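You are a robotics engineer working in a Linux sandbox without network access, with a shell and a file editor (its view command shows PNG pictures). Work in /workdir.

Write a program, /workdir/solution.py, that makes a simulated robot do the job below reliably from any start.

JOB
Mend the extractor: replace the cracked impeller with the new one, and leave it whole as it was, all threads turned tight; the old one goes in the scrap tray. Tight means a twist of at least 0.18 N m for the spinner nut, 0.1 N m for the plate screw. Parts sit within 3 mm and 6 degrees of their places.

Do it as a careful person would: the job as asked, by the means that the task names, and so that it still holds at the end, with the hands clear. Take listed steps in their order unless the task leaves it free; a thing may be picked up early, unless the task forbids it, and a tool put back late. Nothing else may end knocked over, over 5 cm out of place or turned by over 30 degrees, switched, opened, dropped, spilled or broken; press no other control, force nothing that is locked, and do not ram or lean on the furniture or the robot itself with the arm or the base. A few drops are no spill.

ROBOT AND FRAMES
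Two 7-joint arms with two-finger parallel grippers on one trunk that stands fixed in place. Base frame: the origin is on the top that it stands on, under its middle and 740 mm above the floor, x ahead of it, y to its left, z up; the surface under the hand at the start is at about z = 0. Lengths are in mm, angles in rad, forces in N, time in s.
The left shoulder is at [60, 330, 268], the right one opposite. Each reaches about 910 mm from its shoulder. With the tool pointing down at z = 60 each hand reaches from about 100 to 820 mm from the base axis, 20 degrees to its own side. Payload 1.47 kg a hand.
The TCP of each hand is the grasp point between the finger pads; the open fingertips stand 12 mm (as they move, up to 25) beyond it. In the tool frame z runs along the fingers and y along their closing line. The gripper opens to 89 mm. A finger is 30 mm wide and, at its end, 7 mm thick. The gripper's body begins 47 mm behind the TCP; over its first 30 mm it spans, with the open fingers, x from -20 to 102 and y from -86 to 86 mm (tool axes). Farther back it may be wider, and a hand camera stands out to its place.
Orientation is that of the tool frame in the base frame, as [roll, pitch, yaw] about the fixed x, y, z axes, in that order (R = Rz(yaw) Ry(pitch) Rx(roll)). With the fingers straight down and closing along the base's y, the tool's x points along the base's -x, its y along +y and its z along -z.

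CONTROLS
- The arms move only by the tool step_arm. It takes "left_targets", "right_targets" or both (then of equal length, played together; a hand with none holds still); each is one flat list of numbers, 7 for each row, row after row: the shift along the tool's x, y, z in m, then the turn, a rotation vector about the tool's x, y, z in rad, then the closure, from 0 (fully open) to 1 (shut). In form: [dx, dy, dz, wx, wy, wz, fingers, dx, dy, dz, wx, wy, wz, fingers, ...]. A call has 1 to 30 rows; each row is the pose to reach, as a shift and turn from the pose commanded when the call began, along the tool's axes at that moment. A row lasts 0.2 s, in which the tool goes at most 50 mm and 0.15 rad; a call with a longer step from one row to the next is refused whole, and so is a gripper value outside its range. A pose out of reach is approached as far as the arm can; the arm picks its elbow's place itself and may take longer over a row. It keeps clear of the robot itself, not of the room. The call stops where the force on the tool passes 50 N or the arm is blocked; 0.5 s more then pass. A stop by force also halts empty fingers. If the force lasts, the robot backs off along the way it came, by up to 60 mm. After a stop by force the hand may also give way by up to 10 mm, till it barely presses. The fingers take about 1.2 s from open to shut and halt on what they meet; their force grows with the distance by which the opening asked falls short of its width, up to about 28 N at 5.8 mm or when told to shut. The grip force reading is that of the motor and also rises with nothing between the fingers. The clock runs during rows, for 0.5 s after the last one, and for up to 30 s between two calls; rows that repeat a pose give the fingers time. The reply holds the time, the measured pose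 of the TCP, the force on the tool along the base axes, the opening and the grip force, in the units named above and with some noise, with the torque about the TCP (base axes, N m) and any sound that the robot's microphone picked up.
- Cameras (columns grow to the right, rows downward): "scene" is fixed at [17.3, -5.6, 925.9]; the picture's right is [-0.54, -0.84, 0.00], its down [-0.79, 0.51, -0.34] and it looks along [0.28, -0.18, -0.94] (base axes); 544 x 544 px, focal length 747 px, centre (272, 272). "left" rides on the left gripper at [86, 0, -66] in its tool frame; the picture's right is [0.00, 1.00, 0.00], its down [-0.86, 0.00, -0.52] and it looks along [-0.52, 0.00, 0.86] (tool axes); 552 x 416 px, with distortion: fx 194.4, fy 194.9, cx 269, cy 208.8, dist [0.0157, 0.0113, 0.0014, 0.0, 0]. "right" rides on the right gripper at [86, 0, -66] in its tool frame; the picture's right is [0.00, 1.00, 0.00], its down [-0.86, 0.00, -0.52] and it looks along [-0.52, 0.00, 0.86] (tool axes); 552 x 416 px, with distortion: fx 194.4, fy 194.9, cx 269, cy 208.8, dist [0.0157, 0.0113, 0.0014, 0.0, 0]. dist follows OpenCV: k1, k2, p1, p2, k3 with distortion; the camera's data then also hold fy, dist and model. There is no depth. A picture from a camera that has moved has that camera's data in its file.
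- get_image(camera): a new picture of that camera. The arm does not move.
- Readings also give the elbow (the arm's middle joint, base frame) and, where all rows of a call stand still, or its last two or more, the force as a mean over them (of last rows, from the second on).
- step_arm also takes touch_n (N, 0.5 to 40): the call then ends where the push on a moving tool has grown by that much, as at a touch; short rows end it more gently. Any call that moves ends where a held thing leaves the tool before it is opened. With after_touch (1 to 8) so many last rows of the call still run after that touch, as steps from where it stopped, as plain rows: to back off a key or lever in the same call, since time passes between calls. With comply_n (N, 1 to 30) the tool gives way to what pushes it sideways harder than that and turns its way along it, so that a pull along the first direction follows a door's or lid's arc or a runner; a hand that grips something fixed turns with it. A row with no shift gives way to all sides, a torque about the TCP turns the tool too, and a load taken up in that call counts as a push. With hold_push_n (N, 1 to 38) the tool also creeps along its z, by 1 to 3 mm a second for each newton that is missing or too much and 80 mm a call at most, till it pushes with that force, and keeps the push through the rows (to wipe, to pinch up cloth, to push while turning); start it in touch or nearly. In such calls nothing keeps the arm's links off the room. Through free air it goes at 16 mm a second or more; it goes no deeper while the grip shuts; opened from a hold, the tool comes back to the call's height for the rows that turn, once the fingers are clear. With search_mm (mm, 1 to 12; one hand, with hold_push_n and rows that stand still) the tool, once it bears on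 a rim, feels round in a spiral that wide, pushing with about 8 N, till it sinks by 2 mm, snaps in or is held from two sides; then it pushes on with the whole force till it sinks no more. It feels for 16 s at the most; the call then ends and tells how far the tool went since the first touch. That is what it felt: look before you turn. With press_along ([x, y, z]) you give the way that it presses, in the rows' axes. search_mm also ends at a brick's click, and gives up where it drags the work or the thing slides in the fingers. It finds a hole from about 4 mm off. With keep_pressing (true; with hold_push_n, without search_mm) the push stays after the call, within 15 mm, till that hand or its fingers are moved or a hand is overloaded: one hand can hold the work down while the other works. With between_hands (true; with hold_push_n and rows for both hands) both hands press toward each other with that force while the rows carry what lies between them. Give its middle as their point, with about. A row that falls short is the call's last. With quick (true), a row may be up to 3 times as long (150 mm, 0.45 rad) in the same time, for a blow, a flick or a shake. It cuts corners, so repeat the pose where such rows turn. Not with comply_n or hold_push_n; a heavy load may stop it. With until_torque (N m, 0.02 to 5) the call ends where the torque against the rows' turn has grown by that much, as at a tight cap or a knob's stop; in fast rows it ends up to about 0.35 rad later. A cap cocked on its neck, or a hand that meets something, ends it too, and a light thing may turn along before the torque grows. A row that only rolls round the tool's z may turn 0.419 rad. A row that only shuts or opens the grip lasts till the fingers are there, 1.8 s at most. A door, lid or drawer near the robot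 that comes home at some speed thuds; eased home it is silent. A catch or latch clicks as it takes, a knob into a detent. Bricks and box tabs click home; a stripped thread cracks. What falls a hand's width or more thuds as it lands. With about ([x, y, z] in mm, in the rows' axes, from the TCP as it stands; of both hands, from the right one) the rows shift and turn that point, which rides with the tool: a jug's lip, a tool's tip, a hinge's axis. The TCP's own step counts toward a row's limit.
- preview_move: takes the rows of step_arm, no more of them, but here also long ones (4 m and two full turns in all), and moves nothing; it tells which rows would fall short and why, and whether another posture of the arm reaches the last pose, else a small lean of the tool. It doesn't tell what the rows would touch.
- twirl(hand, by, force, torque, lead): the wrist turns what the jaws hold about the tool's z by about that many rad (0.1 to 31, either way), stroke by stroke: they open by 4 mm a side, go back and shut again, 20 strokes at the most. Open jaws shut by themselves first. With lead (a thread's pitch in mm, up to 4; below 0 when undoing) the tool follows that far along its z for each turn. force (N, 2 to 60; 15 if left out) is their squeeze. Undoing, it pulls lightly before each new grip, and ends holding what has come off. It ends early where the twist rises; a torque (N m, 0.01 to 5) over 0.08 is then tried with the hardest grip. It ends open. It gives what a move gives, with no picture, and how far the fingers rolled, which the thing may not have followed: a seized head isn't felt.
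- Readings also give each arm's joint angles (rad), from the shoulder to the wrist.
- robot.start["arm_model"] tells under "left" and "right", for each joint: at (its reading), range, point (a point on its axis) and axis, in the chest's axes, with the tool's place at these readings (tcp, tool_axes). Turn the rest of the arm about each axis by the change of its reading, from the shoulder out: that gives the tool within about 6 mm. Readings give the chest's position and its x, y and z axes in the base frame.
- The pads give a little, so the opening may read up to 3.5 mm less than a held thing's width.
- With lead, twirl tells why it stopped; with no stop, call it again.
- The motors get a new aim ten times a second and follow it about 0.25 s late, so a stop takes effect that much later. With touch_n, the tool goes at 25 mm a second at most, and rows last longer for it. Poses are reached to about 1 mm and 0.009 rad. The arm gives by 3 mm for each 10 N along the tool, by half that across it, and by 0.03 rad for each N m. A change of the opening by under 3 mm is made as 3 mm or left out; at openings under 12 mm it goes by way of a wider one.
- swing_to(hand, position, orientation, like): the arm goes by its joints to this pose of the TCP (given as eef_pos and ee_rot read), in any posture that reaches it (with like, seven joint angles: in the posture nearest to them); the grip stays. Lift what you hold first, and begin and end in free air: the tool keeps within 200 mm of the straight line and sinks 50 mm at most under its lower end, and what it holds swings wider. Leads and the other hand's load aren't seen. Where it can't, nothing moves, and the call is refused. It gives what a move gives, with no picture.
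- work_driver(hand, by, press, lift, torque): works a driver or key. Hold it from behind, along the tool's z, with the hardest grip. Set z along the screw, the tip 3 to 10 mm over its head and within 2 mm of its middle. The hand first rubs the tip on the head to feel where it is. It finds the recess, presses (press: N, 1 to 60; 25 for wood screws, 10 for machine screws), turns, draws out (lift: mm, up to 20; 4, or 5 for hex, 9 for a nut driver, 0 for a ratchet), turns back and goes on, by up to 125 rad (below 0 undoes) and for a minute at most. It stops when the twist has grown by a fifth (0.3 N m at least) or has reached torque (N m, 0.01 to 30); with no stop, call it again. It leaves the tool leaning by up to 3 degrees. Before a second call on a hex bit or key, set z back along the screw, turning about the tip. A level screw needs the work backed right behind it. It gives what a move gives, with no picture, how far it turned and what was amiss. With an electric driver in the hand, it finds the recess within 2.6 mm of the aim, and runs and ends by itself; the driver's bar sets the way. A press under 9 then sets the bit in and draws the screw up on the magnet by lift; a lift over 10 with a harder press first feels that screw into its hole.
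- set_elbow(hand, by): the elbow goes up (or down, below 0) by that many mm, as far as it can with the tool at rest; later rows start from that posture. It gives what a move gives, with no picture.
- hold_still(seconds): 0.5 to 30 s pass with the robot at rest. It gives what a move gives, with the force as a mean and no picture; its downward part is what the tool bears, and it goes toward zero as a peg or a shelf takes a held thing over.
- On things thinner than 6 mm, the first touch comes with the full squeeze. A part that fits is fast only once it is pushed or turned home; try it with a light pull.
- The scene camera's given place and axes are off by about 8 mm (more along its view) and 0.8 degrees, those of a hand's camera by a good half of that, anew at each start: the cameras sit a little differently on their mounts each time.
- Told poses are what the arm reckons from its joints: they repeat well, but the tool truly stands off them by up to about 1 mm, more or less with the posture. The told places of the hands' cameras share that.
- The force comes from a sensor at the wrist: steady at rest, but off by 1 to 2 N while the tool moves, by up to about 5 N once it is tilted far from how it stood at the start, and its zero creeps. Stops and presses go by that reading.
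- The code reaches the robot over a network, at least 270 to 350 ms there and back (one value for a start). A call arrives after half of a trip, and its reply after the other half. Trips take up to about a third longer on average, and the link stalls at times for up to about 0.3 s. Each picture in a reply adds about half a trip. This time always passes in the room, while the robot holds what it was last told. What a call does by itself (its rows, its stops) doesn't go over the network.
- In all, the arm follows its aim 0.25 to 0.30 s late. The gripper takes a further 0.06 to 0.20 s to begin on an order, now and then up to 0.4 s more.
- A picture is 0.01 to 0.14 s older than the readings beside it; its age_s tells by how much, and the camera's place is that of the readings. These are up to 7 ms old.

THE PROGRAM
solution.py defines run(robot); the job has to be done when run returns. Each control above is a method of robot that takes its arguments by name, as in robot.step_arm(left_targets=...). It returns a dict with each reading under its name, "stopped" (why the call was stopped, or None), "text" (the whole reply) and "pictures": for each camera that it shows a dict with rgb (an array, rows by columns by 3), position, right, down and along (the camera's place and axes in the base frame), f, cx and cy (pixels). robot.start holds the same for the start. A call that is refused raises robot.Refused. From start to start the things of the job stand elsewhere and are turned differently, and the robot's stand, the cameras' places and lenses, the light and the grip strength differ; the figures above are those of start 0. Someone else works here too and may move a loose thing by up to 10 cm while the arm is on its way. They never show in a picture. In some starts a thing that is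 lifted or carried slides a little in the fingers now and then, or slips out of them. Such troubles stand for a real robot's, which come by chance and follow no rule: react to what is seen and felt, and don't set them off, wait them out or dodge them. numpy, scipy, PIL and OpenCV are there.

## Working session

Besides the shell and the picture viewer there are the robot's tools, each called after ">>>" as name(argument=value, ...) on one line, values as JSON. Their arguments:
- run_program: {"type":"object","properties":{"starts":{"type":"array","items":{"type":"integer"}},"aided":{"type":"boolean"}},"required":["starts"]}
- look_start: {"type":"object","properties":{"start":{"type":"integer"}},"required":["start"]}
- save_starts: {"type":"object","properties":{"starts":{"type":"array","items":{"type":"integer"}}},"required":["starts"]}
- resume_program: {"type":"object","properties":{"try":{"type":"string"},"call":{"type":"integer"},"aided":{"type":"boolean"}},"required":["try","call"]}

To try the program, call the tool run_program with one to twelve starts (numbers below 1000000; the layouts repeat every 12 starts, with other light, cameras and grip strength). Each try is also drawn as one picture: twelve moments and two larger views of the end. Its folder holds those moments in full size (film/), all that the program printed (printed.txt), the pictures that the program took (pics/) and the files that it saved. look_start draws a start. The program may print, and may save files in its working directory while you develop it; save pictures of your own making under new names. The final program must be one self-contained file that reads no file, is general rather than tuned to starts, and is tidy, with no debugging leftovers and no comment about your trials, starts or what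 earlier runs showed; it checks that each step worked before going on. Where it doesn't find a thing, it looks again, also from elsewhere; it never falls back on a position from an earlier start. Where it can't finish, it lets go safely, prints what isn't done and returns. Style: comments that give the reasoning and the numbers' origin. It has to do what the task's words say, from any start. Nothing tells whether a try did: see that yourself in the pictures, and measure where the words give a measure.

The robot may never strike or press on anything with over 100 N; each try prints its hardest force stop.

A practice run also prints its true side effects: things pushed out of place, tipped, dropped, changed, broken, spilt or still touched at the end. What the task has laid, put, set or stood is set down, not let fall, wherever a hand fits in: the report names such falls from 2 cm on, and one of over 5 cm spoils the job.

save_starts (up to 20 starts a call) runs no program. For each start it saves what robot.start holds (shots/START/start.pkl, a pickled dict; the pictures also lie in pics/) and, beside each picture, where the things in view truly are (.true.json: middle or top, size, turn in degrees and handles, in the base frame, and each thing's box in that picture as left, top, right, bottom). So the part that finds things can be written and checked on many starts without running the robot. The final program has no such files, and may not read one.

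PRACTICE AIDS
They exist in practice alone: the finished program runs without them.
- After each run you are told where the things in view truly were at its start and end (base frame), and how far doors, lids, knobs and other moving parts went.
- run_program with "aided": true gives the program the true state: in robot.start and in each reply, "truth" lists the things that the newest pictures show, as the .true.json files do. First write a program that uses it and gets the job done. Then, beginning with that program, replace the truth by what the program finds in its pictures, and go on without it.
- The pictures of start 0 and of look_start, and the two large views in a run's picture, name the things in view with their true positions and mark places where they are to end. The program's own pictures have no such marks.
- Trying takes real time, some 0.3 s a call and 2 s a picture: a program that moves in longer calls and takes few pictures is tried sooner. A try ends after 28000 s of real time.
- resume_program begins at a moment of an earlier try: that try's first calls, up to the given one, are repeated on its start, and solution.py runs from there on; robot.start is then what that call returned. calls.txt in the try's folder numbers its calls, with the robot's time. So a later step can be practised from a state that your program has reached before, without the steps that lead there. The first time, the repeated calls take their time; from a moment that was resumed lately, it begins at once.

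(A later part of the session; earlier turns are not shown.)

```bash
cd /workdir && head -c 29000 src/g_job.py
```

```text
# ---------------------------------------------------------------------------------- the job

class Job(Hands):
    """The steps of the repair. Each can be tried again after it went wrong part of the way."""

    def __init__(self, robot):
        super().__init__(robot)
        self.levels = [SCREW_IN, SCREW_IN]  # how far out each screw stands
        self.fast = [True, True]
        self.nut_level = self.nut.home
        self.fan_home = None
        self.driver_turn = 0.0

    # ------------------------------------------------------------------------------ getting to know the table

    def survey(self):
        """Finds everything from above, then calibrates both cameras on the grille."""
        views = {arm: [] for arm in self.arms}
        order = sorted(self.arms, key=lambda arm: abs(arm.aim[1]))
        for arm in order:
            arm.move(at_height(arm.aim, max(arm.aim[2], 330)))  # over the driver and the easel
        for turn in (0.0, 0.8, -0.8):
            for arm in order:
                for goal in (pose((300, 110 * arm.side), 390, 0.15 * arm.side), arm.rest):
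                    if self.travel(arm, goal + [0, 0, 0, turn * arm.side, 0, 0], OPEN, alone=False):
                        views[arm].append(arm.look())
            everything = sum(views.values(), [])
            fan, score = search(everything, self.grille, self.grille.home, MAP[0, 0] / 2 + MAP[-1, -1] / 2, (330, 640))
            self.stand.pose, votes = find_stand(everything, self.stand)
            scores = [score]
            for part in (self.new, self.tray):
                part.pose, score = search(everything, part, 0, MAP[0, 0] / 2 + MAP[-1, -1] / 2, (330, 640))
                scores.append(score)
            if min(scores) > 0.35 and votes > 0.9:
                break
        else:
            raise Trouble("the fan, the new impeller, the tray or the driver is not to be seen")
        self.housing.pose = at_height(fan, 0)
        self.room.survey(everything)
        for arm in order[::-1]:
            views[arm] += self.calibrate(arm, views[arm])
        everything = sum(views.values(), [])
        self.housing.pose = self.fan_home = find_spout(everything, self.housing.pose)
        for part in (self.new, self.tray, self.stand):
            part.pose, _ = fit(everything, part, part.pose)
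        self.room.survey(everything)

    def calibrate(self, arm, earlier):
        """Fits the camera's mounting to pictures of the grille from several sides and heights.

        The earlier pictures were taken from far to its side, and so fix the camera's turn about the tool.
        """
        views, far, seems_at, last = [], [], [], self.where(self.grille)
        for turn, z in ((0.0, 300), (1.7, 240), (0.6, 150), (-0.6, 150), (-1.7, 240)):
            for ahead in (0, 50, 100):  # farther out, where the mast or an arm's base is near
                goal = pose(last[:2] + [ahead, 0], z, arm.azimuth(last) + turn)
                if self.room.clearance(arm, goal, OPEN)[0] > 12 and self.travel(arm, goal):
                    views.append(arm.look())
                    if z > 200:  # closer up, a camera's error is enough to take one louvre for the next
                        at, share = seeming_pose(views[-1], self.grille, last, 25 if far else 130)
                        if share > 0.8:
                            far.append(views[-1])
                            seems_at.append(at)
                            last = at_height(at, last[2])
                    break
        share = 0
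        if len(far) > 1:
            last, _ = fit(far, self.grille, last, seems_at=seems_at)
            last, share = fit(views, self.grille, last, reach=4, seems_at=[last] * len(views))
        if share < 0.8:
            raise Trouble(f"the {arm.name} camera's pictures of the grille don't agree")
        last, _ = fit(views + earlier, self.grille, last, reach=3, seems_at=[last] * len(views + earlier))
        self.housing.pose = at_height(last, 0)
        return views

    # ------------------------------------------------------------------------------ planning

    def swings(self, arm, held, axis, heights, width):
        """Ranges of yaw, of three, two and one quarter turns, in which the arm can turn a load at that axis."""
        yaws = arm.azimuth(axis) + np.arange(-16, 17) * QUARTER / 8
        grip = inverse(held)
        room = np.min([self.room.clearance(arm, [compose(pose(axis, z, yaw), grip) for yaw in yaws], width,
                                           self.housing.pose) for z in heights], 0)
        for quarters in (3, 2, 1):
            worst = ndimage.minimum_filter1d(room, 8 * quarters + 1, mode="constant", cval=-np.inf)
            best = np.argmax(np.minimum(worst, 30) - 0.1 * np.abs(yaws - yaws[16]))
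            if worst[best] > 12:
                yield yaws[best - 4 * quarters], yaws[best + 4 * quarters]

    def driver_choices(self):
        """Ways to grip the driver with which both screws can be turned by half a turn or more at a stroke.

        The hand leans away from its own shoulder where the stand is close to it.
        """
        found = []
        for arm in self.arms:
            for lean in (0.0, 0.15, 0.3, 0.45):
                held = inverse(pose((0, 0), self.driver.grip_height, 0, (lean, 0)))
                swing = min(np.ptp(next(self.swings(arm, held, place(self.housing.pose, (*screw, 0)), (SCREW_IN, CARRY), 30), 0))
                            for screw in SCREWS)
                if swing > 3:
                    found += [(merit + 4 * swing - 40 * lean - 8 * (lean > 0), arm, tool) for tool, room, merit
                              in zip(*self.grips(arm, self.driver, self.where(self.driver), lean)) if room > 5]
        return [way[1:] for way in sorted(found, key=lambda way: -way[0])]

    def presses(self, arm, tool):
        """Poses in which the other hand can hold the spout down while this one grips the grille there."""
        found = []
        outward = self.housing.pose[3] + QUARTER
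        tip = place(self.housing.pose, (SPOUT[0], SPOUT[1], SPOUT_TOP))
        for lean in (0.4, 0.55):
            for turn in (-2.2, -QUARTER, -0.95, 0.95, QUARTER, 2.2):
                corner = (7 * abs(np.sin(turn)) + 13 * abs(np.cos(turn))) * np.sin(lean)  # it touches first
                press = pose(tip, tip[2] + corner, arm.other.unwound(tip, outward + turn), lean * heading(outward))
                press[:3] = place(press, (0, 0, finger_reach(0)))
                poses = [press, compose(press, pose((0, 0), HOVER, 0))]
                room = min(self.room.clearance(arm.other, poses, 0, self.housing.pose,
                                               (tool + [0, 0, up, 0, 0, 0], self.grille.grip_width)).min() for up in (0, 25))
                if room > 5:
                    found.append((min(room, 25) - 3 * abs(press[3] - arm.other.azimuth(tip)) - 20 * lean, press))
        return sorted(found, key=lambda way: -way[0])

    def grille_choices(self):
        """Grips on the grille that leave the other hand a way to the spout.

        Fingers that close along the spout's line are best at keeping the fan from tipping.
        """
        found = []
        for rank, (arm, tool) in enumerate(self.choices(self.grille)):
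            for merit, press in self.presses(arm, tool)[:1]:
                found.append((merit - 2 * rank + 15 * abs(np.cos(tool[3] - self.housing.pose[3])), arm, tool, press))
        for _, arm, tool, press in sorted(found, key=lambda way: -way[0]):
            above = compose(press, pose((0, 0), HOVER, 0))
            if any(self.room.routes(arm.other, arm.other.rest, above, OPEN, (tool, self.grille.grip_width))):
                yield arm, tool

    def work_spot(self):
        """The nearest pose of the fan, on a free straight way, at which every step has room."""
        start = self.housing.pose
        spots = grid(start, 200, 20, 0).reshape(-1, 3)
        try:
            for spot in spots[np.argsort(np.linalg.norm(spots - start[:3], axis=1), kind="stable")]:
                self.housing.pose = start
                goal = pose(spot, 0, start[3])
                outline = np.vstack([self.housing.outline, square(SPOUT[2:4], 0, 3)[0] + [*SPOUT[:2], 0]])
                room = [self.room.distance(place(at, outline), start).min() for at in (start, *line(start, goal, 15))]
                if min(room) >= min(room[0], 12) - 1 and (np.allclose(goal, start) or self.room.on_table(place(goal, outline), start)):
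                    self.housing.pose = goal
                    if self.driver_choices() and any(self.grille_choices()):
                        return goal
        finally:
            self.housing.pose = start
        raise Trouble("there is no room to work on the fan")

    # ------------------------------------------------------------------------------ the fan as a whole

    def slide_fan(self, goal):
        """Slides the closed fan over the table by the grille's boss."""
        if np.hypot(*(goal - self.housing.pose)[:2]) < 12:
            return
        end = at_height(goal, self.grille.home)  # near an arm's base the hand has to lean away from it
        arm = self.fetch(self.grille, lambda: [way for lean in (0, 0.2, 0.3, 0.4)
                                               for way in self.choices(self.grille, end, lean=lean)])
        shift = (goal - self.housing.pose) * [1, 1, 0, 0, 0, 0]
        try:
            arm.move(arm.aim + shift, 5)
        finally:
            self.housing.pose = pose(arm.pose, 0, self.housing.pose[3])
            self.release(arm)
        self.locate(arm, self.housing)
        if np.hypot(*(goal - self.housing.pose)[:2]) > 12:
            raise Trouble("the fan did not slide along")

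    def make_room(self):
        self.slide_fan(self.work_spot())

    def restore_fan(self):
        self.slide_fan(self.fan_home)

    # ------------------------------------------------------------------------------ the grille

    def take_off_grille(self):
        """The catch can hold more than the fan weighs, so the other hand holds the spout down."""
        if not self.closed:
            return
        arm = self.fetch(self.grille, self.grille_choices)
        holder, start = arm.other, arm.aim
        for _, press in self.presses(arm, arm.aim)[:4]:
            above = compose(press, pose((0, 0), HOVER, 0))
            if self.travel(holder, above, 0, [press], alone=False):
                break
        else:
            raise Trouble("the other hand doesn't get to the spout")
        if not holder.move(compose(press, pose((0, 0), -6, 0)), 5, touch_n=4) or abs(holder.aim[2] - press[2]) > 5:
            raise Trouble("the other hand missed the spout")
        holder.wait(4, hold_push_n=15)
        idle = arm.push
        for _ in range(10):
            arm.rise(3, 1.5)
            if "pop" in arm.reply["text"] or (arm.pose[2] > start[2] + 5 and idle - arm.push < 3):
                self.closed = False
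                break
        else:
            arm.move(start, 3)
        holder.move(above, 8)
        if self.closed:
            raise Trouble("the grille doesn't come off")
        self.retire(holder)
        self.lift(arm)
        self.park(arm)

    def put_on_grille(self):
        arm, at = self.bring_square(self.grille)
        self.seat(arm, at, RIM + 4, 6)
        for force in (3, 3, 12, 22, 32, 38):
            if force == 3:
                self.wiggle(arm, 1.2, 0.014)
            else:
                arm.wait(8, hold_push_n=force)
            if "snap" in arm.reply["text"]:
                break
        else:
            arm.move(arm.pose, 2)
            raise Trouble("the grille doesn't snap in")
        arm.move(arm.pose, 2)
        self.closed = True
        self.release(arm)

    def bring_square(self, part):
        """Brings the plate or grille over the housing, which is measured first: they will hide it."""
        def choices():
            return self.choices(part, at_height(self.housing.pose, part.home))

        for arm, tool in choices()[:4]:
            over = compose(at_height(self.housing.pose, part.home), compose(inverse(part.pose), tool))
            if self.travel(arm, pose(over, 140, arm.unwound(over, over[3])), OPEN):
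                self.locate(arm, self.housing)
                break
        arm = self.fetch(part, choices)
        self.lift(arm)
        at = self.stance(arm, at_height(self.housing.pose, part.home))
        if not self.bring(arm, at):
            raise Trouble(f"there is no way to the housing with the {part.name}")
        self.check_load(arm)
        return arm, at

    # ------------------------------------------------------------------------------ threads

    def begin_strokes(self, arm, axis, heights, undo):
        """Carries the load over the axis, to the start of the widest stroke there is room for."""
        for swing in self.swings(arm, arm.held, axis, heights, arm.load.opening):
            start, end = swing if undo else swing[::-1]
            stroke = arm.carrying(line(pose(axis, heights[0], start), pose(axis, heights[0], end), turn=QUARTER))
            if self.travel(arm, arm.carrying(pose(axis, CARRY, start)), then=stroke):
                return start, end
        raise Trouble(f"there is no room to turn the {arm.load.name}")

    def wind(self, arm, axis, end, step, press, tight, samples):
        """Turns the load clockwise toward the yaw end, in small steps once it bites; tells whether it is tight."""
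        idle, twist, onset = arm.twist(samples), 0.0, 0.45 * tight
        while arm.load_yaw > end + 0.03:
            if twist < 0.7 * onset and not arm.roll(axis, end, step, hold_push_n=press, until_torque=onset):
                return False
            arm.roll(axis, max(end, arm.load_yaw - 0.05), step, rest=2, hold_push_n=press)
            twist = arm.twist(samples) - idle
            if twist > tight:
                return True
        return False

    def take_driver(self):
        arm = self.fetch(self.driver, self.driver_choices)
        self.driver_turn = arm.aim[3] - self.stand.pose[3]
        self.lift(arm, POST_TOP + 15)
        return arm

    def gauge_driver(self, arm, mark, at, beside):
        """Stands the driver's tip beside a mark, and measures both in one picture; returns the mark's pose.

        The touch gives the tip's height, which the camera can hardly tell from its place.
        """
        self.check_load(arm)
        arm.move(arm.carrying(at_height(beside, beside[2] + 14)))
        self.lower(arm, at_height(beside, beside[2] - 6))
        arm.wait(4, hold_push_n=5)
        view, stands = arm.look(), arm.load_pose()
        arm.rise(16, 6)
        whole = Part("driver", 17, 205, QUARTER, self.driver.edges + TIP)
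        tip, share = fit([view], whole, at_height(stands, beside[2]), np.array([4, 2, 0, 0.02, 0.04, 0.005]), 5)
        found, seen = fit([view], mark, at, np.array([1, 1, 1, 0, 0, 0]), 4)
        if abs(stands[2] - beside[2]) > 8 or min(share, seen) < AGREE:
            raise Trouble(f"the driver's tip and the {mark.name} are not where they should be")
        arm.held = compose(inverse(view.tool), tip)
        return found

    def stow_driver(self, arm):
        def bore():
            at = self.where(self.driver)
            at[3] = arm.unwound(at, at[3] + self.driver_turn)
            return at

        for _ in range(3):
            if not self.bring(arm, bore(), POST_TOP + 15):
                raise Trouble("there is no way back to the stand")
            self.locate(arm, self.stand)
            if np.linalg.norm(bore()[:2] - arm.load_pose()[:2]) < 12 and arm.load_pose()[2] < POST_TOP + 30:
                break
        mouth = at_height(bore(), POST_TOP)
        mouth[:2] = self.gauge_driver(arm, BORE_MOUTH, mouth, compose(mouth, pose((0, 10), 0, 0)))[:2]
        self.seat(arm, at_height(mouth, POST_TOP - 15), POST_TOP + 4)
        # The bore is long and close, so it takes some force to set a leaning driver upright.
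        if self.lower(arm, at_height(mouth, self.driver.home), 10) > 6:
            raise Trouble("the driver sticks in its stand")
        self.release(arm)

    def turn_screws(self, undo):
        arm = self.take_driver()
        for k in (0, 1):
            if self.fast[k] == undo and not any(self.turn_screw(arm, k, undo) for _ in range(4)):
                raise Trouble("a plate screw doesn't " + ("come out" if undo else "go tight"))
            self.fast[k] = not undo
        self.stow_driver(arm)

    def turn_screw(self, arm, k, undo):
        """Turns a screw free or tight; gives up where the tip's height shows that it left the recess or slid.

        Strokes of whole quarter turns keep the cross in line with its recess.
        """
        def spot(aside=0.0):
            return place(self.housing.pose, (SCREWS[k][0], SCREWS[k][1] + aside, 0))

        for _ in range(3):
            start, end = self.begin_strokes(arm, spot(), (SCREW_IN, CARRY), undo)
            self.locate(arm, self.housing)
            if np.linalg.norm(spot()[:2] - arm.load_pose()[:2]) < 12 and arm.load_pose()[2] < CARRY + 10:
                break
        aside = 18 * np.sign(np.sin(self.housing.pose[3] - start) + 1e-9)  # the shaft mustn't hide the screw
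        axis = self.gauge_driver(arm, SCREW_HEAD, pose(spot(), self.levels[k], 0), pose(spot(aside), PLATE_TOP, start))
        arm.align(arm.carrying(pose(axis, SCREW_OUT + SCREW_RECESS + 3, start)))

        climb, level, spare, done = SCREW_PITCH * (end - start) / (2 * np.pi), self.levels[k], 0.0, False
        for stroke in range(int(9 * SCREW_PITCH / abs(climb))):
            self.lower(arm, pose(axis, level, start))
            arm.wait(2, hold_push_n=7)
            if arm.load_pose()[2] > level + 1.5:
                self.wiggle(arm, 1.0, 0.2, 4)
            if undo:
                arm.roll(axis, end, 0.4, hold_push_n=7)
            else:  # fast rows overshoot, so they are kept for where the screw is far from home
                tight = self.wind(arm, axis, end, 0.12 if level + climb < SCREW_IN + 1 else 0.4, 9, 0.18, 2)
            tip = arm.load_pose()[2]
            lost = stroke > 0 and abs(tip - np.clip(level + climb, SCREW_IN, SCREW_OUT)) > 1.5
            if not lost:
                level = self.levels[k] = tip
                spare += climb * (tip > SCREW_OUT - 0.8)
                done = spare > 1.4 * SCREW_PITCH if undo else tight and tip < SCREW_IN + 1.2
            # Slowly off the screw, lest the tip take a free one along.
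            arm.move(arm.carrying(pose(axis, max(tip, level) + SCREW_RECESS + 3, arm.load_yaw)), 2)
            if lost or done or (not undo and tight):
                break
            arm.roll(axis, start, 0.4)
        arm.move(arm.carrying(pose(axis, CARRY, arm.load_yaw)), 2)
        return done

    def nut_holds(self, arm):
        """Whether the nut is on its thread: a pull of 2 mm then takes about 5 N."""
        start = arm.pose
        arm.play([at_height(arm.aim, start[2] + up) for up in (0, 1, 2.2, 2.2, 2.2)])
        holds = arm.pose[2] < start[2] + 1.2
        if holds:
            arm.move(at_height(arm.aim, start[2]))
        return holds

    def regrip_nut(self, arm, axis, yaw):
        arm.grip(40)
        arm.held = inverse(pose((0, 0), self.nut.grip_height, 0))
        arm.roll(axis, yaw, 0.4, self.nut_level - compose(arm.aim, arm.held)[2])
        arm.grip(0)
        if abs(arm.width - self.nut.grip_width) > 3:
            raise Trouble("the fingers lost the nut")

    def nut_swing(self, arm):
        held = inverse(pose((0, 0), self.nut.grip_height, 0))
        return next(self.swings(arm, held, self.housing.pose, (self.nut.home, CARRY), self.nut.opening), None)

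    def take_off_nut(self):
        def choices():
            ways = [(np.ptp(swing) - np.hypot(*(self.housing.pose[:2] - arm.shoulder[:2])) / 1000, arm, swing)
                    for arm in self.arms for swing in [self.nut_swing(arm)] if swing]
            return [(arm, pose(self.housing.pose, self.nut.home + self.nut.grip_height, swing[0]))
                    for _, arm, swing in sorted(ways, key=lambda way: -way[0])]

        if self.nut.pose is not None:
            return
        arm = self.fetch(self.nut, choices)
        axis, (start, end) = self.housing.pose, self.nut_swing(arm)
        climb = NUT_PITCH * (end - start) / (2 * np.pi)
        # The push keeps the fan from turning along while the nut breaks loose.
        arm.wait(3, hold_push_n=12)
        arm.roll(axis, start + 0.7, 0.07, hold_push_n=12)
        arm.move(at_height(arm.aim, arm.pose[2]))
        for _ in range(int(NUT_PITCH * (NUT_TURNS + 3) / climb)):
            arm.roll(axis, end, 0.4, climb)
            self.nut_level = min(self.nut_level + climb, self.nut.home + NUT_PITCH * NUT_TURNS)
            if not self.nut_holds(arm):
                self.lift(arm)
                return self.park(arm)
            self.regrip_nut(arm, axis, start)
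        raise Trouble("the spinner nut doesn't come off")

    def put_on_nut(self):
        nut = self.nut
        arm = self.fetch(nut, lambda: [way for way in self.choices(nut, at_height(self.housing.pose, nut.home))
                                       if self.nut_swing(way[0])])
        self.lift(arm)
        for _ in range(3):
            start, end = self.begin_strokes(arm, self.housing.pose, (nut.home, CARRY), False)
            self.locate(arm, self.housing)
            if np.linalg.norm(self.housing.pose[:2] - arm.load_pose()[:2]) < 12 and arm.load_pose()[2] < CARRY + 10:
                break
        self.check_load(arm)
        axis, climb = self.housing.pose, NUT_PITCH * (end - start) / (2 * np.pi)
        self.nut_level = nut.home + NUT_PITCH * NUT_TURNS
        for radius in (0, 1.0, 1.8, 2.6):
            arm.align(arm.carrying(pose(axis, SHAFT_TOP + 4, start)))
            self.lower(arm, pose(axis, self.nut_level, start))
            if radius:
                self.wiggle(arm, radius)
            arm.roll(axis, end, 0.3, hold_push_n=4)
            if self.nut_holds(arm):
                break
            arm.rise(SHAFT_TOP + 4 - arm.load_pose()[2], 3)
            arm.roll(axis, start, 0.4)
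        else:
            raise Trouble("the spinner nut doesn't catch its thread")
        nut.pose = None
        for _ in range(int(NUT_PITCH * (NUT_TURNS + 2) / -climb)):
            self.nut_level = max(self.nut_level + climb, nut.home)
            self.regrip_nut(arm, axis, start)
            near = self.nut_level + climb < nut.home + 0.4 * NUT_PITCH
            if not near:
                arm.roll(axis, end, 0.4, climb)
            elif self.wind(arm, axis, end, 0.08, 10, 0.3, 4):
                arm.move(arm.pose)
                return self.release(arm)
        raise Trouble("the spinner nut doesn't go tight")

    # ------------------------------------------------------------------------------ plate and impellers

    def take_off_plate(self):
        if self.plate.pose is None:
            arm = self.fetch(self.plate, lambda: self.choices(self.plate))
            self.lift(arm, CARRY + 8)  # the screws hang out below
            self.park(arm)

    def put_on_plate(self):
        arm, at = self.bring_square(self.plate)
        self.seat(arm, at, RIM + 4)
        self.release(arm)

    def bring_round(self, part, target, height):
        """Fetches an impeller and brings it over the tray or housing, which is then measured."""
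        arm = self.fetch(part, lambda: self.choices(part, at_height(target.pose, height)))
        self.lift(arm)
        for _ in range(3):
            at = self.stance(arm, pose(target.pose, height, 0))
            if not self.bring(arm, at):
                raise Trouble(f"there is no way to the {target.name} with the {part.name}")
            self.locate(arm, target)
            if np.linalg.norm(target.pose[:2] - arm.load_pose()[:2]) < 12 and arm.load_pose()[2] < CARRY + 10:
                self.check_load(arm)
                return arm, pose(target.pose, height, at[3])
        raise Trouble(f"the {target.name} doesn't stay in one place")

    def scrap_old(self):
        arm, at = self.bring_round(self.old, self.tray, TRAY_FLOOR)
        arm.move(arm.carrying(at_height(at, 45)), 12)
        if self.lower(arm, at) > 6:
            raise Trouble("the old impeller doesn't go down into the tray")
        self.release(arm, TRAY_FLOOR)

    def put_in_new(self):
        arm, at = self.bring_round(self.new, self.housing, self.new.home)
        self.seat(arm, at, RIM + 4, 4)
        self.release(arm)

    # ------------------------------------------------------------------------------ the whole

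    def free_hands(self):
        """After a trouble: puts away what is held and takes both hands back to their rests."""
        for arm in self.arms:
            arm.move(arm.pose)
        for arm in self.arms:
            part = arm.load
            if part is None:
                if arm.aim[2] < 200:
                    arm.rise(HOVER, 10)
            elif abs(arm.width - part.grip_width) > 4:
                part.pose, arm.load = pose(arm.load_pose(), 0, arm.load_pose()[3]), None
                arm.rise(HOVER, 10)
            elif part is self.driver:
                arm.rise(max(POST_TOP + 15 - arm.load_pose()[2], 1), 3)
                self.stow_driver(arm)
            elif arm.rise(12, 2, touch_n=5):  # it is fast to the fan
                arm.move(at_height(arm.aim, arm.pose[2] - 1))
                self.release(arm)
            else:
                self.lift(arm)
                self.park(arm)
        for arm in sorted(self.arms, key=lambda arm: -np.hypot(*arm.aim[4:])):  # a leaning hand is the outer one
            self.retire(arm)

    def steps(self):
        return [("finding the things", self.survey),
                ("making room to work", self.make_room),
                ("taking off the grille", self.take_off_grille),
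                ("undoing the plate screws", lambda: self.turn_screws(undo=True)),
                ("taking off the plate", self.take_off_plate),
                ("taking off the spinner nut", self.take_off_nut),
                ("putting the cracked impeller in the tray", self.scrap_old),
                ("putting in the new impeller", self.put_in_new),
                ("tightening the spinner nut", self.put_on_nut),
                ("putting on the plate", self.put_on_plate),
                ("tightening the plate screws", lambda: self.turn_screws(undo=False)),
                ("snapping on the grille", self.put_on_grille),
                ("sliding the fan back", self.restore_fan),
                ("taking the hands clear", self.free_hands)]

    def attempt(self, name, step):
        for _ in range(3):
            try:
                step()
                return True
            except Trouble as trouble:
                print(f"While {name}: {trouble}.")
            try:
                self.free_hands()
            except Trouble as trouble:
                print(f"While freeing the hands: {trouble}.")
                return False
        return False


def run(robot):
    job = Job(robot)
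    steps = job.steps()
    for done, (name, step) in enumerate(steps):
        if not job.attempt(name, step):
            print("Not done: " + "; ".join(name for name, _ in steps[done:]) + ".")
            return
    print("The new impeller is in, the extractor is whole, and the cracked impeller is in the tray.")
```

```bash
cd /workdir && cat src/b_see.py && cat dev/wrap.py && cat dev/h.py && cat dev/ed.py
```

```text
# ---------------------------------------------------------------------------------- the parts

class Edge:
    """Points on a visible edge of a part, with their outward normals, in the part's axes.

    With a width it is a bright strip of that width, else a step down in the colour channel.
    Where the camera stands outside a side wall, the outline runs along the wall's foot instead.
    """

    def __init__(self, outline, channel, width=0.0, foot=None):
        self.points, self.normals = outline
        self.channel, self.width = channel, width
        self.foot = None if foot is None else foot[0]


def square(half, z, count=12):
    t, one = np.linspace(-0.85, 0.85, count), np.ones(count)
    unit = np.vstack([np.c_[one, t], np.c_[t, one], np.c_[-one, t], np.c_[t, -one]])
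    return np.c_[unit * half, np.full(4 * count, z)], np.c_[np.trunc(unit), np.zeros(4 * count)]


def ring(radius, z, centre=(0.0, 0.0), count=36):
    normals = np.c_[heading(np.arange(count) * 2 * np.pi / count).T, np.zeros(count)]
    return normals * radius + [centre[0], centre[1], z], normals


def mirrored(points, normal):
    """These points and their mirror images across the x axis, all with one normal."""
    points, normals = np.array(points, float), np.tile(np.array(normal, float), (len(points), 1))
    return np.vstack([points, points * [1, -1, 1]]), np.vstack([normals, normals * [1, -1, 1]])


class Part:
    """A thing's shape and, once it is known, its pose.

    half, height: the box around it, with more boxes (x, y, half x, half y, top) in extra;
    period: the turn after which its edges look the same (0: round);
    grip: height of the TCP over its underside, the hand's turn, the part's width there, and the
    opening to come in with; home: the height of its underside in the fan.
    """

    def __init__(self, name, half, height, period, edges, grip=(0, 0, 0, 0), home=0.0, extra=()):
        self.name, self.half, self.height = name, np.broadcast_to(half, 2), height
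        self.period, self.edges, self.home = period, edges, home
        self.grip_height, self.grip_turn, self.grip_width, self.opening = grip
        self.boxes = [(0, 0, *self.half, height), *extra]
        outline = square(self.half, 0, 8)[0] if period else ring(self.half[0], 0, count=12)[0]
        corners = [(x, y, 0) for x in (-self.half[0], self.half[0]) for y in (-self.half[1], self.half[1])]
        self.outline = np.vstack([outline, corners]) if period else outline
        self.play = np.array([5, 1, 3, 0.02, 0.06, 0.005])  # how far it may lie off in the fingers
        self.pose = None


# ---------------------------------------------------------------------------------- pictures

# Mixes of red, green and blue in which each part stands out from the table and its neighbours.
CHANNELS = {"white": (0.1, 0.4, 0.5), "dark": (-0.4, -0.4, -0.2), "red": (1.0, -1.0, 0.0),
            "green": (-0.6, 1.0, 0.0), "blue": (-1.0, 0.2, 0.8), "wood": (0.25, 0.75, -1.0),
            "steel": (1.0, 0.0, 0.0)}


def finger_reach(width):
    """How far the fingertips stand beyond the TCP: they swing on 52 mm links."""
    return np.sqrt(52.0 ** 2 - ((width - 20) / 2) ** 2) - 26.75


class View:
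    """One picture of a hand camera. mount is that camera's shared, calibrated mounting error."""

    def __init__(self, picture, tool, width, mount):
        self.rgb = picture["rgb"].astype(np.float32)
        self.told_origin = np.array(picture["position"], float)
        self.told_axes = np.array([picture["right"], picture["down"], picture["along"]], float).T
        self.focal = np.array([picture["f"], picture.get("fy", picture["f"])])
        self.centre = np.array([picture["cx"], picture["cy"]])
        self.dist = np.array(picture.get("dist", np.zeros(5)), float)
        self.tool, self.mount, self.planes = tool, mount, {}

        # The fingers, their links and the gripper's body (from 27 mm behind the TCP) hide the rest.
        clear = np.ones(self.rgb.shape[:2], np.uint8)
        inner, tip = width / 2 - 1, -finger_reach(width) - 1
        for side in (-1, 1):
            for outline in (((inner, tip), (inner + 9, tip), (inner, 25), (inner + 17, 25)),
                            ((inner, 8), (inner + 26, 8), (inner - 8, 45), (inner + 50, 45))):
                corners = [(x, side * y, z) for x in (-17, 17) for y, z in outline]
                pixels = self.project(place(tool, corners), np.zeros(6))
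                cv2.fillConvexPoly(clear, cv2.convexHull(pixels.astype(np.int32)), 0)
        clear[int(self.project(place(tool, (0, 0, 38)), np.zeros(6))[1]):] = 0
        self.clear = cv2.erode(clear, np.ones((11, 11), np.uint8), borderValue=0)

    def hide(self, points):
        """Leaves out what lies behind the hull of these points."""
        hull = cv2.convexHull(self.project(points).astype(np.int32))
        cv2.fillConvexPoly(self.clear, hull, 0)
        cv2.polylines(self.clear, [hull], True, 0, 11)

    def camera(self, mount=None):
        mount = self.mount if mount is None else mount
        return (self.told_origin + self.told_axes @ mount[:3],
                self.told_axes @ Rotation.from_rotvec(mount[3:]).as_matrix())

    def project(self, points, mount=None):
        origin, axes = self.camera(mount)
        c = (np.asarray(points) - origin) @ axes
        depth = np.maximum(c[..., 2], 0.3 * np.abs(c[..., :2]).max(-1) + 1e-6)  # keeps what is behind outside
        x, y = c[..., 0] / depth, c[..., 1] / depth
        k1, k2, p1, p2, k3 = self.dist
        r2 = x * x + y * y
        gain = 1 + r2 * (k1 + r2 * (k2 + r2 * k3))
        return self.centre + self.focal * np.stack([x * gain + 2 * p1 * x * y + p2 * (r2 + 2 * x * x),
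                                                    y * gain + 2 * p2 * x * y + p1 * (r2 + 2 * y * y)], -1)

    def plane(self, channel):
        if channel not in self.planes:
            self.planes[channel] = self.rgb @ np.float32(CHANNELS[channel])
        return self.planes[channel]

    def sample(self, image, pixels):
        pixels = np.asarray(pixels, np.float32)
        flat = pixels.reshape(-1, pixels.shape[-2], 2)
        return cv2.remap(image, flat, None, cv2.INTER_LINEAR).reshape(pixels.shape[:-1] + image.shape[2:])

    def sees(self, pixels):
        return self.sample(self.clear, pixels) > 0

    def trace(self, edge, points, normals, reach):
        """Seeks the edge within reach pixels across each expected point.

        Returns the pixels found, the directions sought in, which were in view and which showed it.
        """
        pixels = self.project(points)
        along = self.project(points + np.cross(normals, [0, 0, 1])) - pixels
        along /= np.linalg.norm(along, axis=1, keepdims=True) + 1e-9
        across = along[:, ::-1] * [1, -1]
        scale = np.sum((self.project(points + normals) - pixels) * across, 1)
        across *= np.sign(scale)[:, None]
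        steps = np.arange(-reach, reach + 0.1, 0.25)

        def drop(offset):
            def profile(shift):
                spots = pixels[:, None] + (steps + (offset + shift)[:, None])[..., None] * across[:, None]
                return sum(self.sample(self.plane(edge.channel), spots + a * along[:, None]) for a in (-1.5, 0, 1.5))
            return (profile(-0.75) - profile(0.75)) / 3

        half = edge.width * np.abs(scale) / 2
        strength = np.maximum(drop(half), 0)
        if edge.width:
            strength = np.sqrt(strength * np.maximum(-drop(-half), 0))
        strength = ndimage.gaussian_filter1d(strength, 2, axis=1, mode="nearest")
        best = strength.argmax(1)
        inside = np.clip(best, 1, len(steps) - 2)
        before, peak, after = (strength[np.arange(len(points)), inside + k] for k in (-1, 0, 1))
        fine = np.clip((before - after) / (2 * (before - 2 * peak + after) - 1e-6), -1, 1)
        found = pixels + (steps[inside] + 0.25 * fine)[:, None] * across
        visible = self.sees(pixels)
        return found, across, visible, visible & (best == inside) & (peak > 5)  # 5: above the grain


def grid(centre, half, cell, z):
    """A level grid of points; rows run along y, columns along x."""
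    half = np.broadcast_to(half, 2)
    x, y = (centre[k] + cell * np.arange(-(half[k] // cell), half[k] // cell + 1) for k in (0, 1))
    return np.stack(np.broadcast_arrays(x[None], y[:, None], float(z)), -1)


def stencil(edge_list, yaw, cell):
    """What the edges look like from straight above: +1 on their bright side, -1 on the dark one."""
    band = 2.5 * cell
    size = int((max(np.linalg.norm(e.points[:, :2], axis=1).max() + e.width for e in edge_list) + band) / cell) + 1
    spots = grid((0, 0), size * cell, cell, 0) @ frame(pose((0, 0), 0, yaw))
    image = np.zeros(spots.shape[:2], np.float32)
    for edge in edge_list:
        apart, nearest = cKDTree(edge.points[:, :2]).query(spots[..., :2])
        out = np.sum((spots - edge.points[nearest]) * edge.normals[nearest], -1)
        if edge.width:
            out = np.abs(out) - edge.width / 2
        spacing = np.linalg.norm(edge.points[1] - edge.points[0])
        near = (np.abs(out) < band) & (apart < band + edge.width / 2 + spacing / 2)
        image[near] = np.clip(-2 * out[near] / cell, -1, 1)
    used = image != 0
    image[used] -= image[used].mean()
    return image / np.linalg.norm(image), used.astype(np.float32)


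def search(views, part, z, centre, half):
    """The best match for a part that stands at height z, within half of centre: (pose, score).

    Each picture is laid flat at the height of the part's first edge and correlated with the
    stencil. Only a real part lies at the same place in all of them; the leaflet's prints do not.
    """
    level = part.edges[0].points[0, 2]
    edge_list = [e for e in part.edges if abs(e.points[0, 2] - level) < 3]
    cell = float(np.clip(part.half[0] / 18, 1, 2.5 if len(edge_list) > 1 or part.edges[0].width else 4))
    spots = grid(centre, np.add(half, 1.5 * part.half[0]), cell, z + level)
    yaws = np.arange(0, part.period, 0.06) if part.period else [0.0]
    stencils = [stencil(edge_list, yaw, cell) for yaw in yaws]
    used = np.max([u for _, u in stencils], 0)
    scores, turns = [], []
    for view in views:
        pixels = view.project(spots)
        seen = view.sees(pixels)
        flat = view.sample(view.plane(edge_list[0].channel), pixels)
        flat = np.where(seen, flat - np.median(flat[seen]) if seen.any() else 0, 0).astype(np.float32)
        mean, power = (cv2.filter2D(f, -1, used / used.sum()) for f in (flat, flat * flat))
        spread = np.sqrt(np.maximum(power - mean * mean, 0) + 10 ** 2)  # 10: less is no contrast
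        match = np.array([cv2.filter2D(flat, -1, s) / np.sqrt(u.sum()) for s, u in stencils]) / spread
        scores.append(match.max(0))
        turns.append(match.argmax(0))
    # Uncalibrated cameras are off by up to 12 mm each.
    slack = np.ones((2 * int(12 / cell) + 1,) * 2, np.uint8)
    scores = np.array(scores) * np.all(np.abs(spots[..., :2] - centre[:2]) <= half, -1)
    votes = sum(cv2.dilate(np.maximum(s, 0) ** 3, slack) for s in scores)
    scores *= cv2.dilate(np.uint8(votes >= votes.max()), slack)
    k, row, column = np.unravel_index(scores.argmax(), scores.shape)
    return pose(spots[row, column], z, yaws[turns[k][row, column]]), float(scores[k, row, column])


# How far each of a pose's six numbers may be off before a fit (0: it is taken as known).
STANDING = np.array([20, 20, 0, 0.3, 0, 0])
ANY_HEIGHT = np.array([20, 20, 20, 0.3, 0, 0])
MOUNTING = np.array([5, 5, 5, 0.01, 0.01, 0.01])  # as far as the cameras are said to be off


def fit(views, part, guess, doubt=STANDING, reach=6.0, seems_at=None):
    """Fits the part's edges to the pictures: (pose, share of the points in view that agree).

    doubt is given in the guess's own axes, reach in pixels. Given the pose at which the part
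    seems to be in each picture, the mounting error of their camera is fitted too, and stored.
    """
    calibrate = seems_at is not None
    doubt = np.r_[doubt * [1, 1, 1, part.period > 0, 1, 1], MOUNTING * calibrate]
    free = doubt > 0
    now = np.r_[np.zeros(6), views[0].mount]
    axes = frame(guess)
    least = 0.3 * sum(len(edge.points) for edge in part.edges)  # a few points prove nothing

    def misses(values):
        trial = now.copy()
        trial[free] = values
        return np.concatenate([
            np.sum((view.project(guess[:3] + place(trial, points) @ axes.T, trial[6:] if calibrate else None)
                    - found) * across, 1) for view, points, found, across in matches])

    for pixels in (reach, max(0.6 * reach, 3), 3, 2.5):
        matches, in_view = [], 0
        for view, at in zip(views, seems_at or [compose(guess, now[:6])] * len(views)):
            eye = (view.camera()[0] - at[:3]) @ frame(at)
            rows = []
            for edge in part.edges:
                points = edge.points
                if edge.foot is not None:
                    outside = np.sum((eye - points) * edge.normals, 1) > 0
                    points = np.where(outside[:, None], edge.foot, points)
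                found, across, visible, good = view.trace(edge, place(at, points), edge.normals @ frame(at).T, pixels)
                rows.append((points[good], found[good], across[good]))
                in_view += visible.sum()
            matches.append((view, *map(np.vstack, zip(*rows))))
        if sum(len(m[1]) for m in matches) < 8:
            return guess.copy(), 0.0
        soft = 4.0 if seems_at else pixels / 6  # misses beyond this many pixels count ever less
        now[free] = least_squares(lambda v: np.r_[soft * np.arcsinh(misses(v) / soft), v / doubt[free]],
                                  now[free], x_scale=doubt[free], max_nfev=15).x
        seems_at = None
        if calibrate:
            views[0].mount[:] = now[6:]
    return compose(guess, now[:6]), float(np.sum(np.abs(misses(now[free])) < 1.2) / max(in_view, least))


def seeming_pose(view, part, near, half):
    """Where a camera that isn't calibrated shows the part, at whatever height: (pose, share)."""
    guess, _ = max((search([view], part, near[2] + up, near, half) for up in (-10, -5, 0, 5, 10)), key=lambda s: s[1])
    guess[3] = near[3] + wrap(guess[3] - near[3], part.period)
    return fit([view], part, guess, ANY_HEIGHT, 4)




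# ======================= development wrapper (not part of the final program) =======================
import pickle, time, traceback, sys
np.set_printoptions(precision=2, suppress=True, linewidth=220)
_print = print; LOG = open("log.txt", "w")
def print(*a, **k):
    _print(*a, file=LOG, flush=True)
    if str(a[0]).startswith(("While", "== FAIL", "== CRASH", "== DONE", "Not done")): _print(*a)
SHOTS = []; TRUTH = {}; STATE = {}
TN = {"screw": "plate screw", "housing": "fan housing", "grille": "fan grille", "plate": "inlet plate", "nut": "spinner nut", "old impeller": "cracked impeller",
      "new impeller": "new impeller", "tray": "scrap tray", "stand": "screwdriver stand", "driver": "cross screwdriver"}
def fp(p): return "(%.1f %.1f %.1f y%.1f l%.1f,%.1f)" % (*p[:3], *np.degrees(p[3:6]))
_play, _look, _fit, _search, _reaches = Arm.play, Arm.look, fit, search, Arm.reaches
CALLS = [0]
class Counting:
    def __init__(s, r): s.r = r; s.start = r.start; s.Refused = r.Refused
    def __getattr__(s, n):
        f = getattr(s.r, n)
        def g(**k):
            out = f(**k); CALLS[0] += 1; STATE["last"] = out
            return out
        return g
def play(self, poses, **o):
    who = [f.name for f in traceback.extract_stack(limit=5)[:-1] if f.name not in ("move", "rise", "wait", "<lambda>", "roll")][-1]
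    try:
        return _play(self, poses, **o)
    except self.robot.Refused as e: print("    refused", str(e)[:150]); raise
    finally:
        r = self.reply; heard = " ".join(x for x in r["text"].split("\n") if x.startswith("heard"))
        print("  #%d t%.0f %s %s n%d %s %s F%s Mz%.2f w%.1f %s %s" % (CALLS[0], r["clock"], self.name[0], who, len(np.atleast_2d(poses)),
              ",".join("%s%g" % (k[0], v) for k, v in o.items() if k != "press_along"), fp(self.pose), np.round(self.read("ft_force"), 1), self.read("moment")[2], self.width,
              (r["stopped"] or "")[11:75], heard), flush=True)
def look(self):
    v = _look(self); r = STATE["last"]; P = dict(r["pictures"][self.name])
    P.update(cam=self.name, pose=v.tool, w=self.width, truth=r.get("truth"), mount=self.mount.copy(), call=CALLS[0], step=STATE.get("step"),
             load=self.load and self.load.name, held=None if self.load is None else self.held.copy(), who=[f.name for f in traceback.extract_stack(limit=7)[:-1]])
    SHOTS.append(P); TRUTH.clear()
    for t in r.get("truth") or []:
        if "centre" in t: TRUTH.setdefault(t["name"], []).append(t)
    if "plate screw" in TRUTH and STATE.get("step", 0) > 2: print("      screws", [(t["centre"], t["foot_top_z"], t["tilt"]) for t in TRUTH["plate screw"]])
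    return v
def fit(views, part, guess, *a, **k):
    t0 = time.process_time(); p, s = _fit(views, part, guess, *a, **k); e = ""
    for t in sorted(TRUTH.get(TN.get(part.name), []), key=lambda t: np.linalg.norm(p[:2] - t["centre"][:2]))[:1]:
        c = np.array(t["centre"][:2], float); y = np.radians(t["yaw"])
        if part.name == "housing": c -= 17 * heading(y + QUARTER)
        mid = place(p, (0, 0, part.height / 2))
        e = "err %s dyaw %.1f true z %s tilt %s" % (mid[:2] - c, np.degrees(wrap(p[3] - y, QUARTER)) if part.period else 0, t["foot_top_z"], t["tilt"])
    print("    fit[%d] %s x%d %s share %.2f moved %.1f %s" % (len(SHOTS) - 1, part.name, len(views), fp(p), s, np.linalg.norm((p - guess)[:3]), e), flush=True)
    return p, s
def search(views, part, *a):
    p, s = _search(views, part, *a); print("    search %s %s %.2f" % (part.name, fp(p), s)); return p, s
def reaches(self, way):
    ok = _reaches(self, way)
    if not ok: print("    unreachable", self.name, len(way), fp(way[-1]), STATE["last"]["text"][:150].replace("\n", " | "))
    return ok
Arm.play, Arm.look, Arm.reaches = play, look, reaches
def snapshot(job):
    return dict(parts={p.name: p.pose for p in job.room.parts}, arms={a.name: dict(mount=a.mount.copy(), aim=a.aim.copy(), opening=a.opening, load=a.load and a.load.name, held=a.held) for a in job.arms},
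                room=(job.room.easel, job.room.table, job.room.sides), job={k: (list(v) if isinstance(v, list) else v) for k, v in vars(job).items() if k in KEEP})
KEEP = ("fast", "closed", "levels", "nut_level", "fan_home", "driver_turn")
def run(robot):
    robot = Counting(robot); job = Job(robot); snaps = {}; first = 0
    if RESUME:
        first = RESUME[1]; S = pickle.loads(RESUME[0])
        for p in job.room.parts: p.pose = S["parts"][p.name]
        for a in job.arms:
            d = S["arms"][a.name]; a.mount[:] = d["mount"]; a.aim = d["aim"]; a.opening = d["opening"]; a.held = d["held"]
            a.load = next((p for p in job.room.parts if p.name == d["load"]), None)
        job.room.easel, job.room.table, job.room.sides = S["room"]; vars(job).update(S["job"])
    try:
        for k, (name, step) in enumerate(job.steps()):
            if k < first: continue
            if k >= STOP: break
            STATE["step"] = k; snaps[k] = (CALLS[0], pickle.dumps(snapshot(job)))
            print("== STEP %d %s at call %d cpu %.0f" % (k, name, CALLS[0], time.process_time()), flush=True)
            if not job.attempt(name, step):
                print("== FAILED", name); break
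            if k == 0: print("   easel", job.room.easel, "sides", job.room.sides, "fan", fp(job.housing.pose), "mounts", [a.mount * [1, 1, 1, 57.3, 57.3, 57.3] for a in job.arms])
        else: print("== DONE")
    except Exception: print("== CRASH"); print(traceback.format_exc()); _print(traceback.format_exc()[-500:])
    snaps["end"] = (CALLS[0], pickle.dumps(snapshot(job)))
    pickle.dump(SHOTS, open("shots.pkl", "wb")); pickle.dump(snaps, open("snaps.pkl", "wb"))
import sys,glob,pickle,json,time
import numpy as np, cv2
np.set_printoptions(precision=2, suppress=True, linewidth=220)
def shots(run,start=None):
    return pickle.load(open(sorted(glob.glob(f'/workdir/runs/{run:03d}_start{start if start is not None else "*"}/shots.pkl'))[0],'rb'))
def save(fn,ims,cols):
    ims=[np.dstack([i]*3) if i.ndim==2 else i for i in ims]
    h=max(i.shape[0] for i in ims);w=max(i.shape[1] for i in ims)
    W=np.zeros((h*((len(ims)+cols-1)//cols),w*cols,3),np.uint8)
    for k,i in enumerate(ims): W[h*(k//cols):h*(k//cols)+i.shape[0],w*(k%cols):w*(k%cols)+i.shape[1]]=np.clip(i,0,255)
    cv2.imwrite(fn,W[...,::-1])
def truth(S,name):
    for P in S:
        for t in P.get('truth') or []:
            if t['name']==name and 'centre' in t: return np.r_[t['centre'],t['yaw']]
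def src(*names):
    for n in names: exec(compile(open(glob.glob(f'/workdir/src/{n}*.py')[0]).read(),n,'exec'),globals())
def view(P,mount=None):
    o=np.array(P['position']);C=np.array([P['right'],P['down'],P['along']]).T
    a=np.arctan2(.52,.854); M=np.array([[0,1,0],[-np.cos(a),0,-np.sin(a)],[-np.sin(a),0,np.cos(a)]]).T
    tool=P['pose'] if 'pose' in P else pose_of(P['p'],P['R']@FLIP,0)
    return View(P,tool,P['w'],np.zeros(6) if mount is None else mount)
def draw(v,part,p,scale=2,box=None):
    im=cv2.resize(v.rgb.astype(np.uint8),None,fx=scale,fy=scale,interpolation=cv2.INTER_CUBIC)
    im[cv2.resize(v.clear,None,fx=scale,fy=scale)==0,2]=255
    eye=(v.camera()[0]-p[:3])@frame(p); allp=[]
    for e in part.edges:
        pts=e.points
        if e.foot is not None: pts=np.where((np.sum((eye-pts)*e.normals,1)>0)[:,None],e.foot,pts)
        uv=(v.project(place(p,pts))+.5)*scale-.5; allp.append(uv)
        for q in uv: cv2.circle(im,(int(q[0]*8),int(q[1]*8)),10,(255,0,255),-1,cv2.LINE_AA,3)
    if box:
        c=np.vstack(allp).mean(0); im=cv2.getRectSubPix(im,(box,box),(float(c[0]),float(c[1])))
    return im
def fake(tool,w=89,rgb=None):
    a=np.arctan2(.52,.854); M=np.array([[0,1,0],[-np.cos(a),0,-np.sin(a)],[-np.sin(a),0,np.cos(a)]]).T
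    R=frame(tool)@FLIP; C=R@M
    P=dict(rgb=np.zeros((416,552,3),np.uint8) if rgb is None else rgb,position=tool[:3]+R@[86.4,0,-66.6],right=C[:,0],down=C[:,1],along=C[:,2],f=194.4,fy=194.9,cx=269,cy=208.8,dist=[0.0157,0.0113,0.0014,0,0])
    return View(P,tool,w,np.zeros(6))
def unproject(v,uv):
    K=np.array([[v.focal[0],0,v.centre[0]],[0,v.focal[1],v.centre[1]],[0,0,1]]); o,C=v.camera()
    xy=cv2.undistortPoints(np.array(uv,float).reshape(-1,1,2),K,v.dist).reshape(-1,2); d=np.c_[xy,np.ones(len(xy))]@C.T
    return o,d
def onplane(v,uv,p,axis,val):
    o,d=unproject(v,uv); F=frame(p); o=(o-p[:3])@F; d=d@F
    return o+d*((val-o[axis])/d[:,axis])[:,None]
def flat(v,p,z,half,cell):
    G=grid((0,0),half,cell,z); return v.sample(v.rgb,v.project(place(p,G)))[::-1]
class Stub:
    class Refused(Exception): pass
    def __init__(s): s.start=pickle.load(open(sorted(glob.glob('/workdir/shots/*/start.pkl'))[0],'rb'))
def offjob(run,start,k='end'):
    job=Job(Stub()); S=pickle.loads(pickle.load(open(f'/workdir/runs/{run:03d}_start{start}/snaps.pkl','rb'))[k][1])
    for p in job.room.parts: p.pose=S['parts'].get(p.name)
    for a in job.arms:
        d=S['arms'][a.name]; a.mount[:]=d['mount']; a.aim=a.rest.copy(); a.opening=89
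    job.room.easel,job.room.table,job.room.sides=S['room']; vars(job).update(S['job']); return job
def sub(fn, old, new):
    import glob; fn=glob.glob('/workdir/src/'+fn+'*.py')[0] if len(fn)==1 else fn
    s=open(fn).read(); assert s.count(old)==1,(fn,old[:60],s.count(old)); open(fn,'w').write(s.replace(old,new))
def between(fn, a, b, new):
    import glob; fn=glob.glob('/workdir/src/'+fn+'*.py')[0] if len(fn)==1 else fn
    s=open(fn).read(); assert s.count(a)==1,(fn,a,s.count(a)); i=s.index(a); j=s.index(b,i); open(fn,'w').write(s[:i]+new+s[j:])
```

```bash
cd /workdir && ls runs/035_start49 && for s in 49 52; do echo == $s; cat runs/035_start$s/printed.txt | tail -20; done; tail -30 runs/035_start49/log.txt | cut -c1-260
```

```text
calls.txt
film
film.png
log.txt
pics
printed.txt
shots.pkl
snaps.pkl
solution.py
== 49
While putting the cracked impeller in the tray: no hand can reach the old impeller.
While putting the cracked impeller in the tray: no hand can reach the old impeller.
While putting the cracked impeller in the tray: no hand can reach the old impeller.
== FAILED putting the cracked impeller in the tray
== 52
While putting the cracked impeller in the tray: no hand can reach the old impeller.
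While putting the cracked impeller in the tray: no hand can reach the old impeller.
While putting the cracked impeller in the tray: no hand can reach the old impeller.
== FAILED putting the cracked impeller in the tray
  #294 t629 l nut_holds n1  (188.9 -130.5 79.7 y60.6 l-0.0,0.1) F[-0.6  1.6 -0.7] Mz0.02 w27.2  
  #295 t630 l grip n1  (189.2 -130.9 79.9 y60.6 l0.2,-0.1) F[0.2 0.  0.3] Mz0.01 w40.5  
  #296 t634 l regrip_nut n13  (188.6 -130.4 79.1 y-209.4 l-0.1,-0.0) F[ 0.1 -0.3  0.5] Mz0.00 w40.5  
  #297 t636 l grip n1  (188.4 -130.4 79.8 y-209.3 l-0.1,-0.0) F[0.1 0.5 0.6] Mz0.03 w27.2  
  #298 t639 l take_off_nut n13  (189.2 -130.4 79.9 y60.7 l0.1,-0.0) F[ 0.2 -0.5  0.2] Mz0.01 w27.2  
  #299 t641 l nut_holds n5  (189.0 -130.0 81.8 y60.7 l0.1,-0.0) F[-0.1 -0.3  0. ] Mz0.01 w27.2  
  #300 t644 l lift n10 t7 (189.1 -130.7 106.8 y60.6 l0.1,-0.0) F[-0.1 -0.2  0. ] Mz0.00 w27.2  
  #301 t645 l lift n1  (189.5 -130.5 107.5 y60.6 l0.1,-0.0) F[ 0.  -0.3 -0.2] Mz0.01 w27.2  
  #303 t650 l travel n18  (340.2 -199.4 107.6 y-62.0 l0.1,0.0) F[-0.2 -0.3  0.1] Mz0.00 w27.2  
      screws [([390.0, 316.0, 9.0], [0.0, 18.0], 0)]
    fit[31] nut x1 (337.9 -196.5 71.4 y-62.0 l-1.8,3.5) share 0.89 moved 7.2 err [-2.41  3.07] dyaw 0.0 true z [77.0, 97.0] tilt 0
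    fit[31] nut x1 (337.6 -195.5 70.4 y-62.0 l-1.4,2.8) share 0.94 moved 7.3 err [-2.69  3.97] dyaw 0.0 true z [77.0, 97.0] tilt 0
    fit[31] nut x1 (338.3 -197.6 72.4 y-62.0 l-2.1,4.2) share 0.89 moved 10.0 err [-2.12  2.11] dyaw 0.0 true z [77.0, 97.0] tilt 0
  #305 t652 l park n2  (343.7 -205.9 86.8 y-62.3 l1.5,-2.6) F[ 0.  -0.4  0.6] Mz0.01 w27.2  
  #306 t656 l lower n14 t3 (343.0 -205.6 32.9 y-62.3 l1.5,-2.6) F[ 0.4 -0.2  0.4] Mz0.01 w27.2  
  #307 t658 l grip n1  (343.0 -205.6 33.0 y-62.3 l1.5,-2.6) F[ 0.3 -0.3  0.5] Mz0.02 w44.5  
  #308 t659 l release n5  (343.6 -205.7 98.6 y-62.3 l1.5,-2.6) F[ 0.1 -0.4  0.3] Mz0.01 w44.5  
== STEP 6 putting the cracked impeller in the tray at call 308 cpu 16
While putting the cracked impeller in the tray: no hand can reach the old impeller.
  #309 t660 l free_hands n1  (343.4 -205.7 98.2 y-62.3 l1.5,-2.6) F[ 0.1 -0.5  0.3] Mz0.00 w44.5  
  #310 t662 r free_hands n1  (300.1 -329.6 387.4 y25.6 l-0.2,0.0) F[-0.2  0.1  0. ] Mz-0.01 w54.7  
  #311 t664 l free_hands n7  (343.9 -205.8 164.8 y-62.3 l1.5,-2.6) F[ 0.3 -0.2  0.1] Mz0.01 w44.5  
  #313 t669 l travel n17  (298.3 328.9 392.1 y-25.6 l0.2,-0.1) F[-0.3 -0.4  0.1] Mz0.01 w44.5  
While putting the cracked impeller in the tray: no hand can reach the old impeller.
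  #314 t670 l free_hands n1  (297.8 327.8 393.0 y-25.6 l0.2,-0.2) F[-0.3 -0.5  0.3] Mz0.01 w44.5  
  #315 t671 r free_hands n1  (299.9 -329.4 386.6 y25.6 l-0.2,0.0) F[0.1 0.3 0.4] Mz-0.02 w54.7  
While putting the cracked impeller in the tray: no hand can reach the old impeller.
  #316 t672 l free_hands n1  (297.1 327.3 394.1 y-25.6 l0.2,-0.2) F[-0.2 -0.4  0.1] Mz0.01 w44.5  
  #317 t673 r free_hands n1  (299.9 -329.4 386.6 y25.6 l-0.2,0.0) F[0.  0.2 0.2] Mz-0.01 w54.7  
== FAILED putting the cracked impeller in the tray
```

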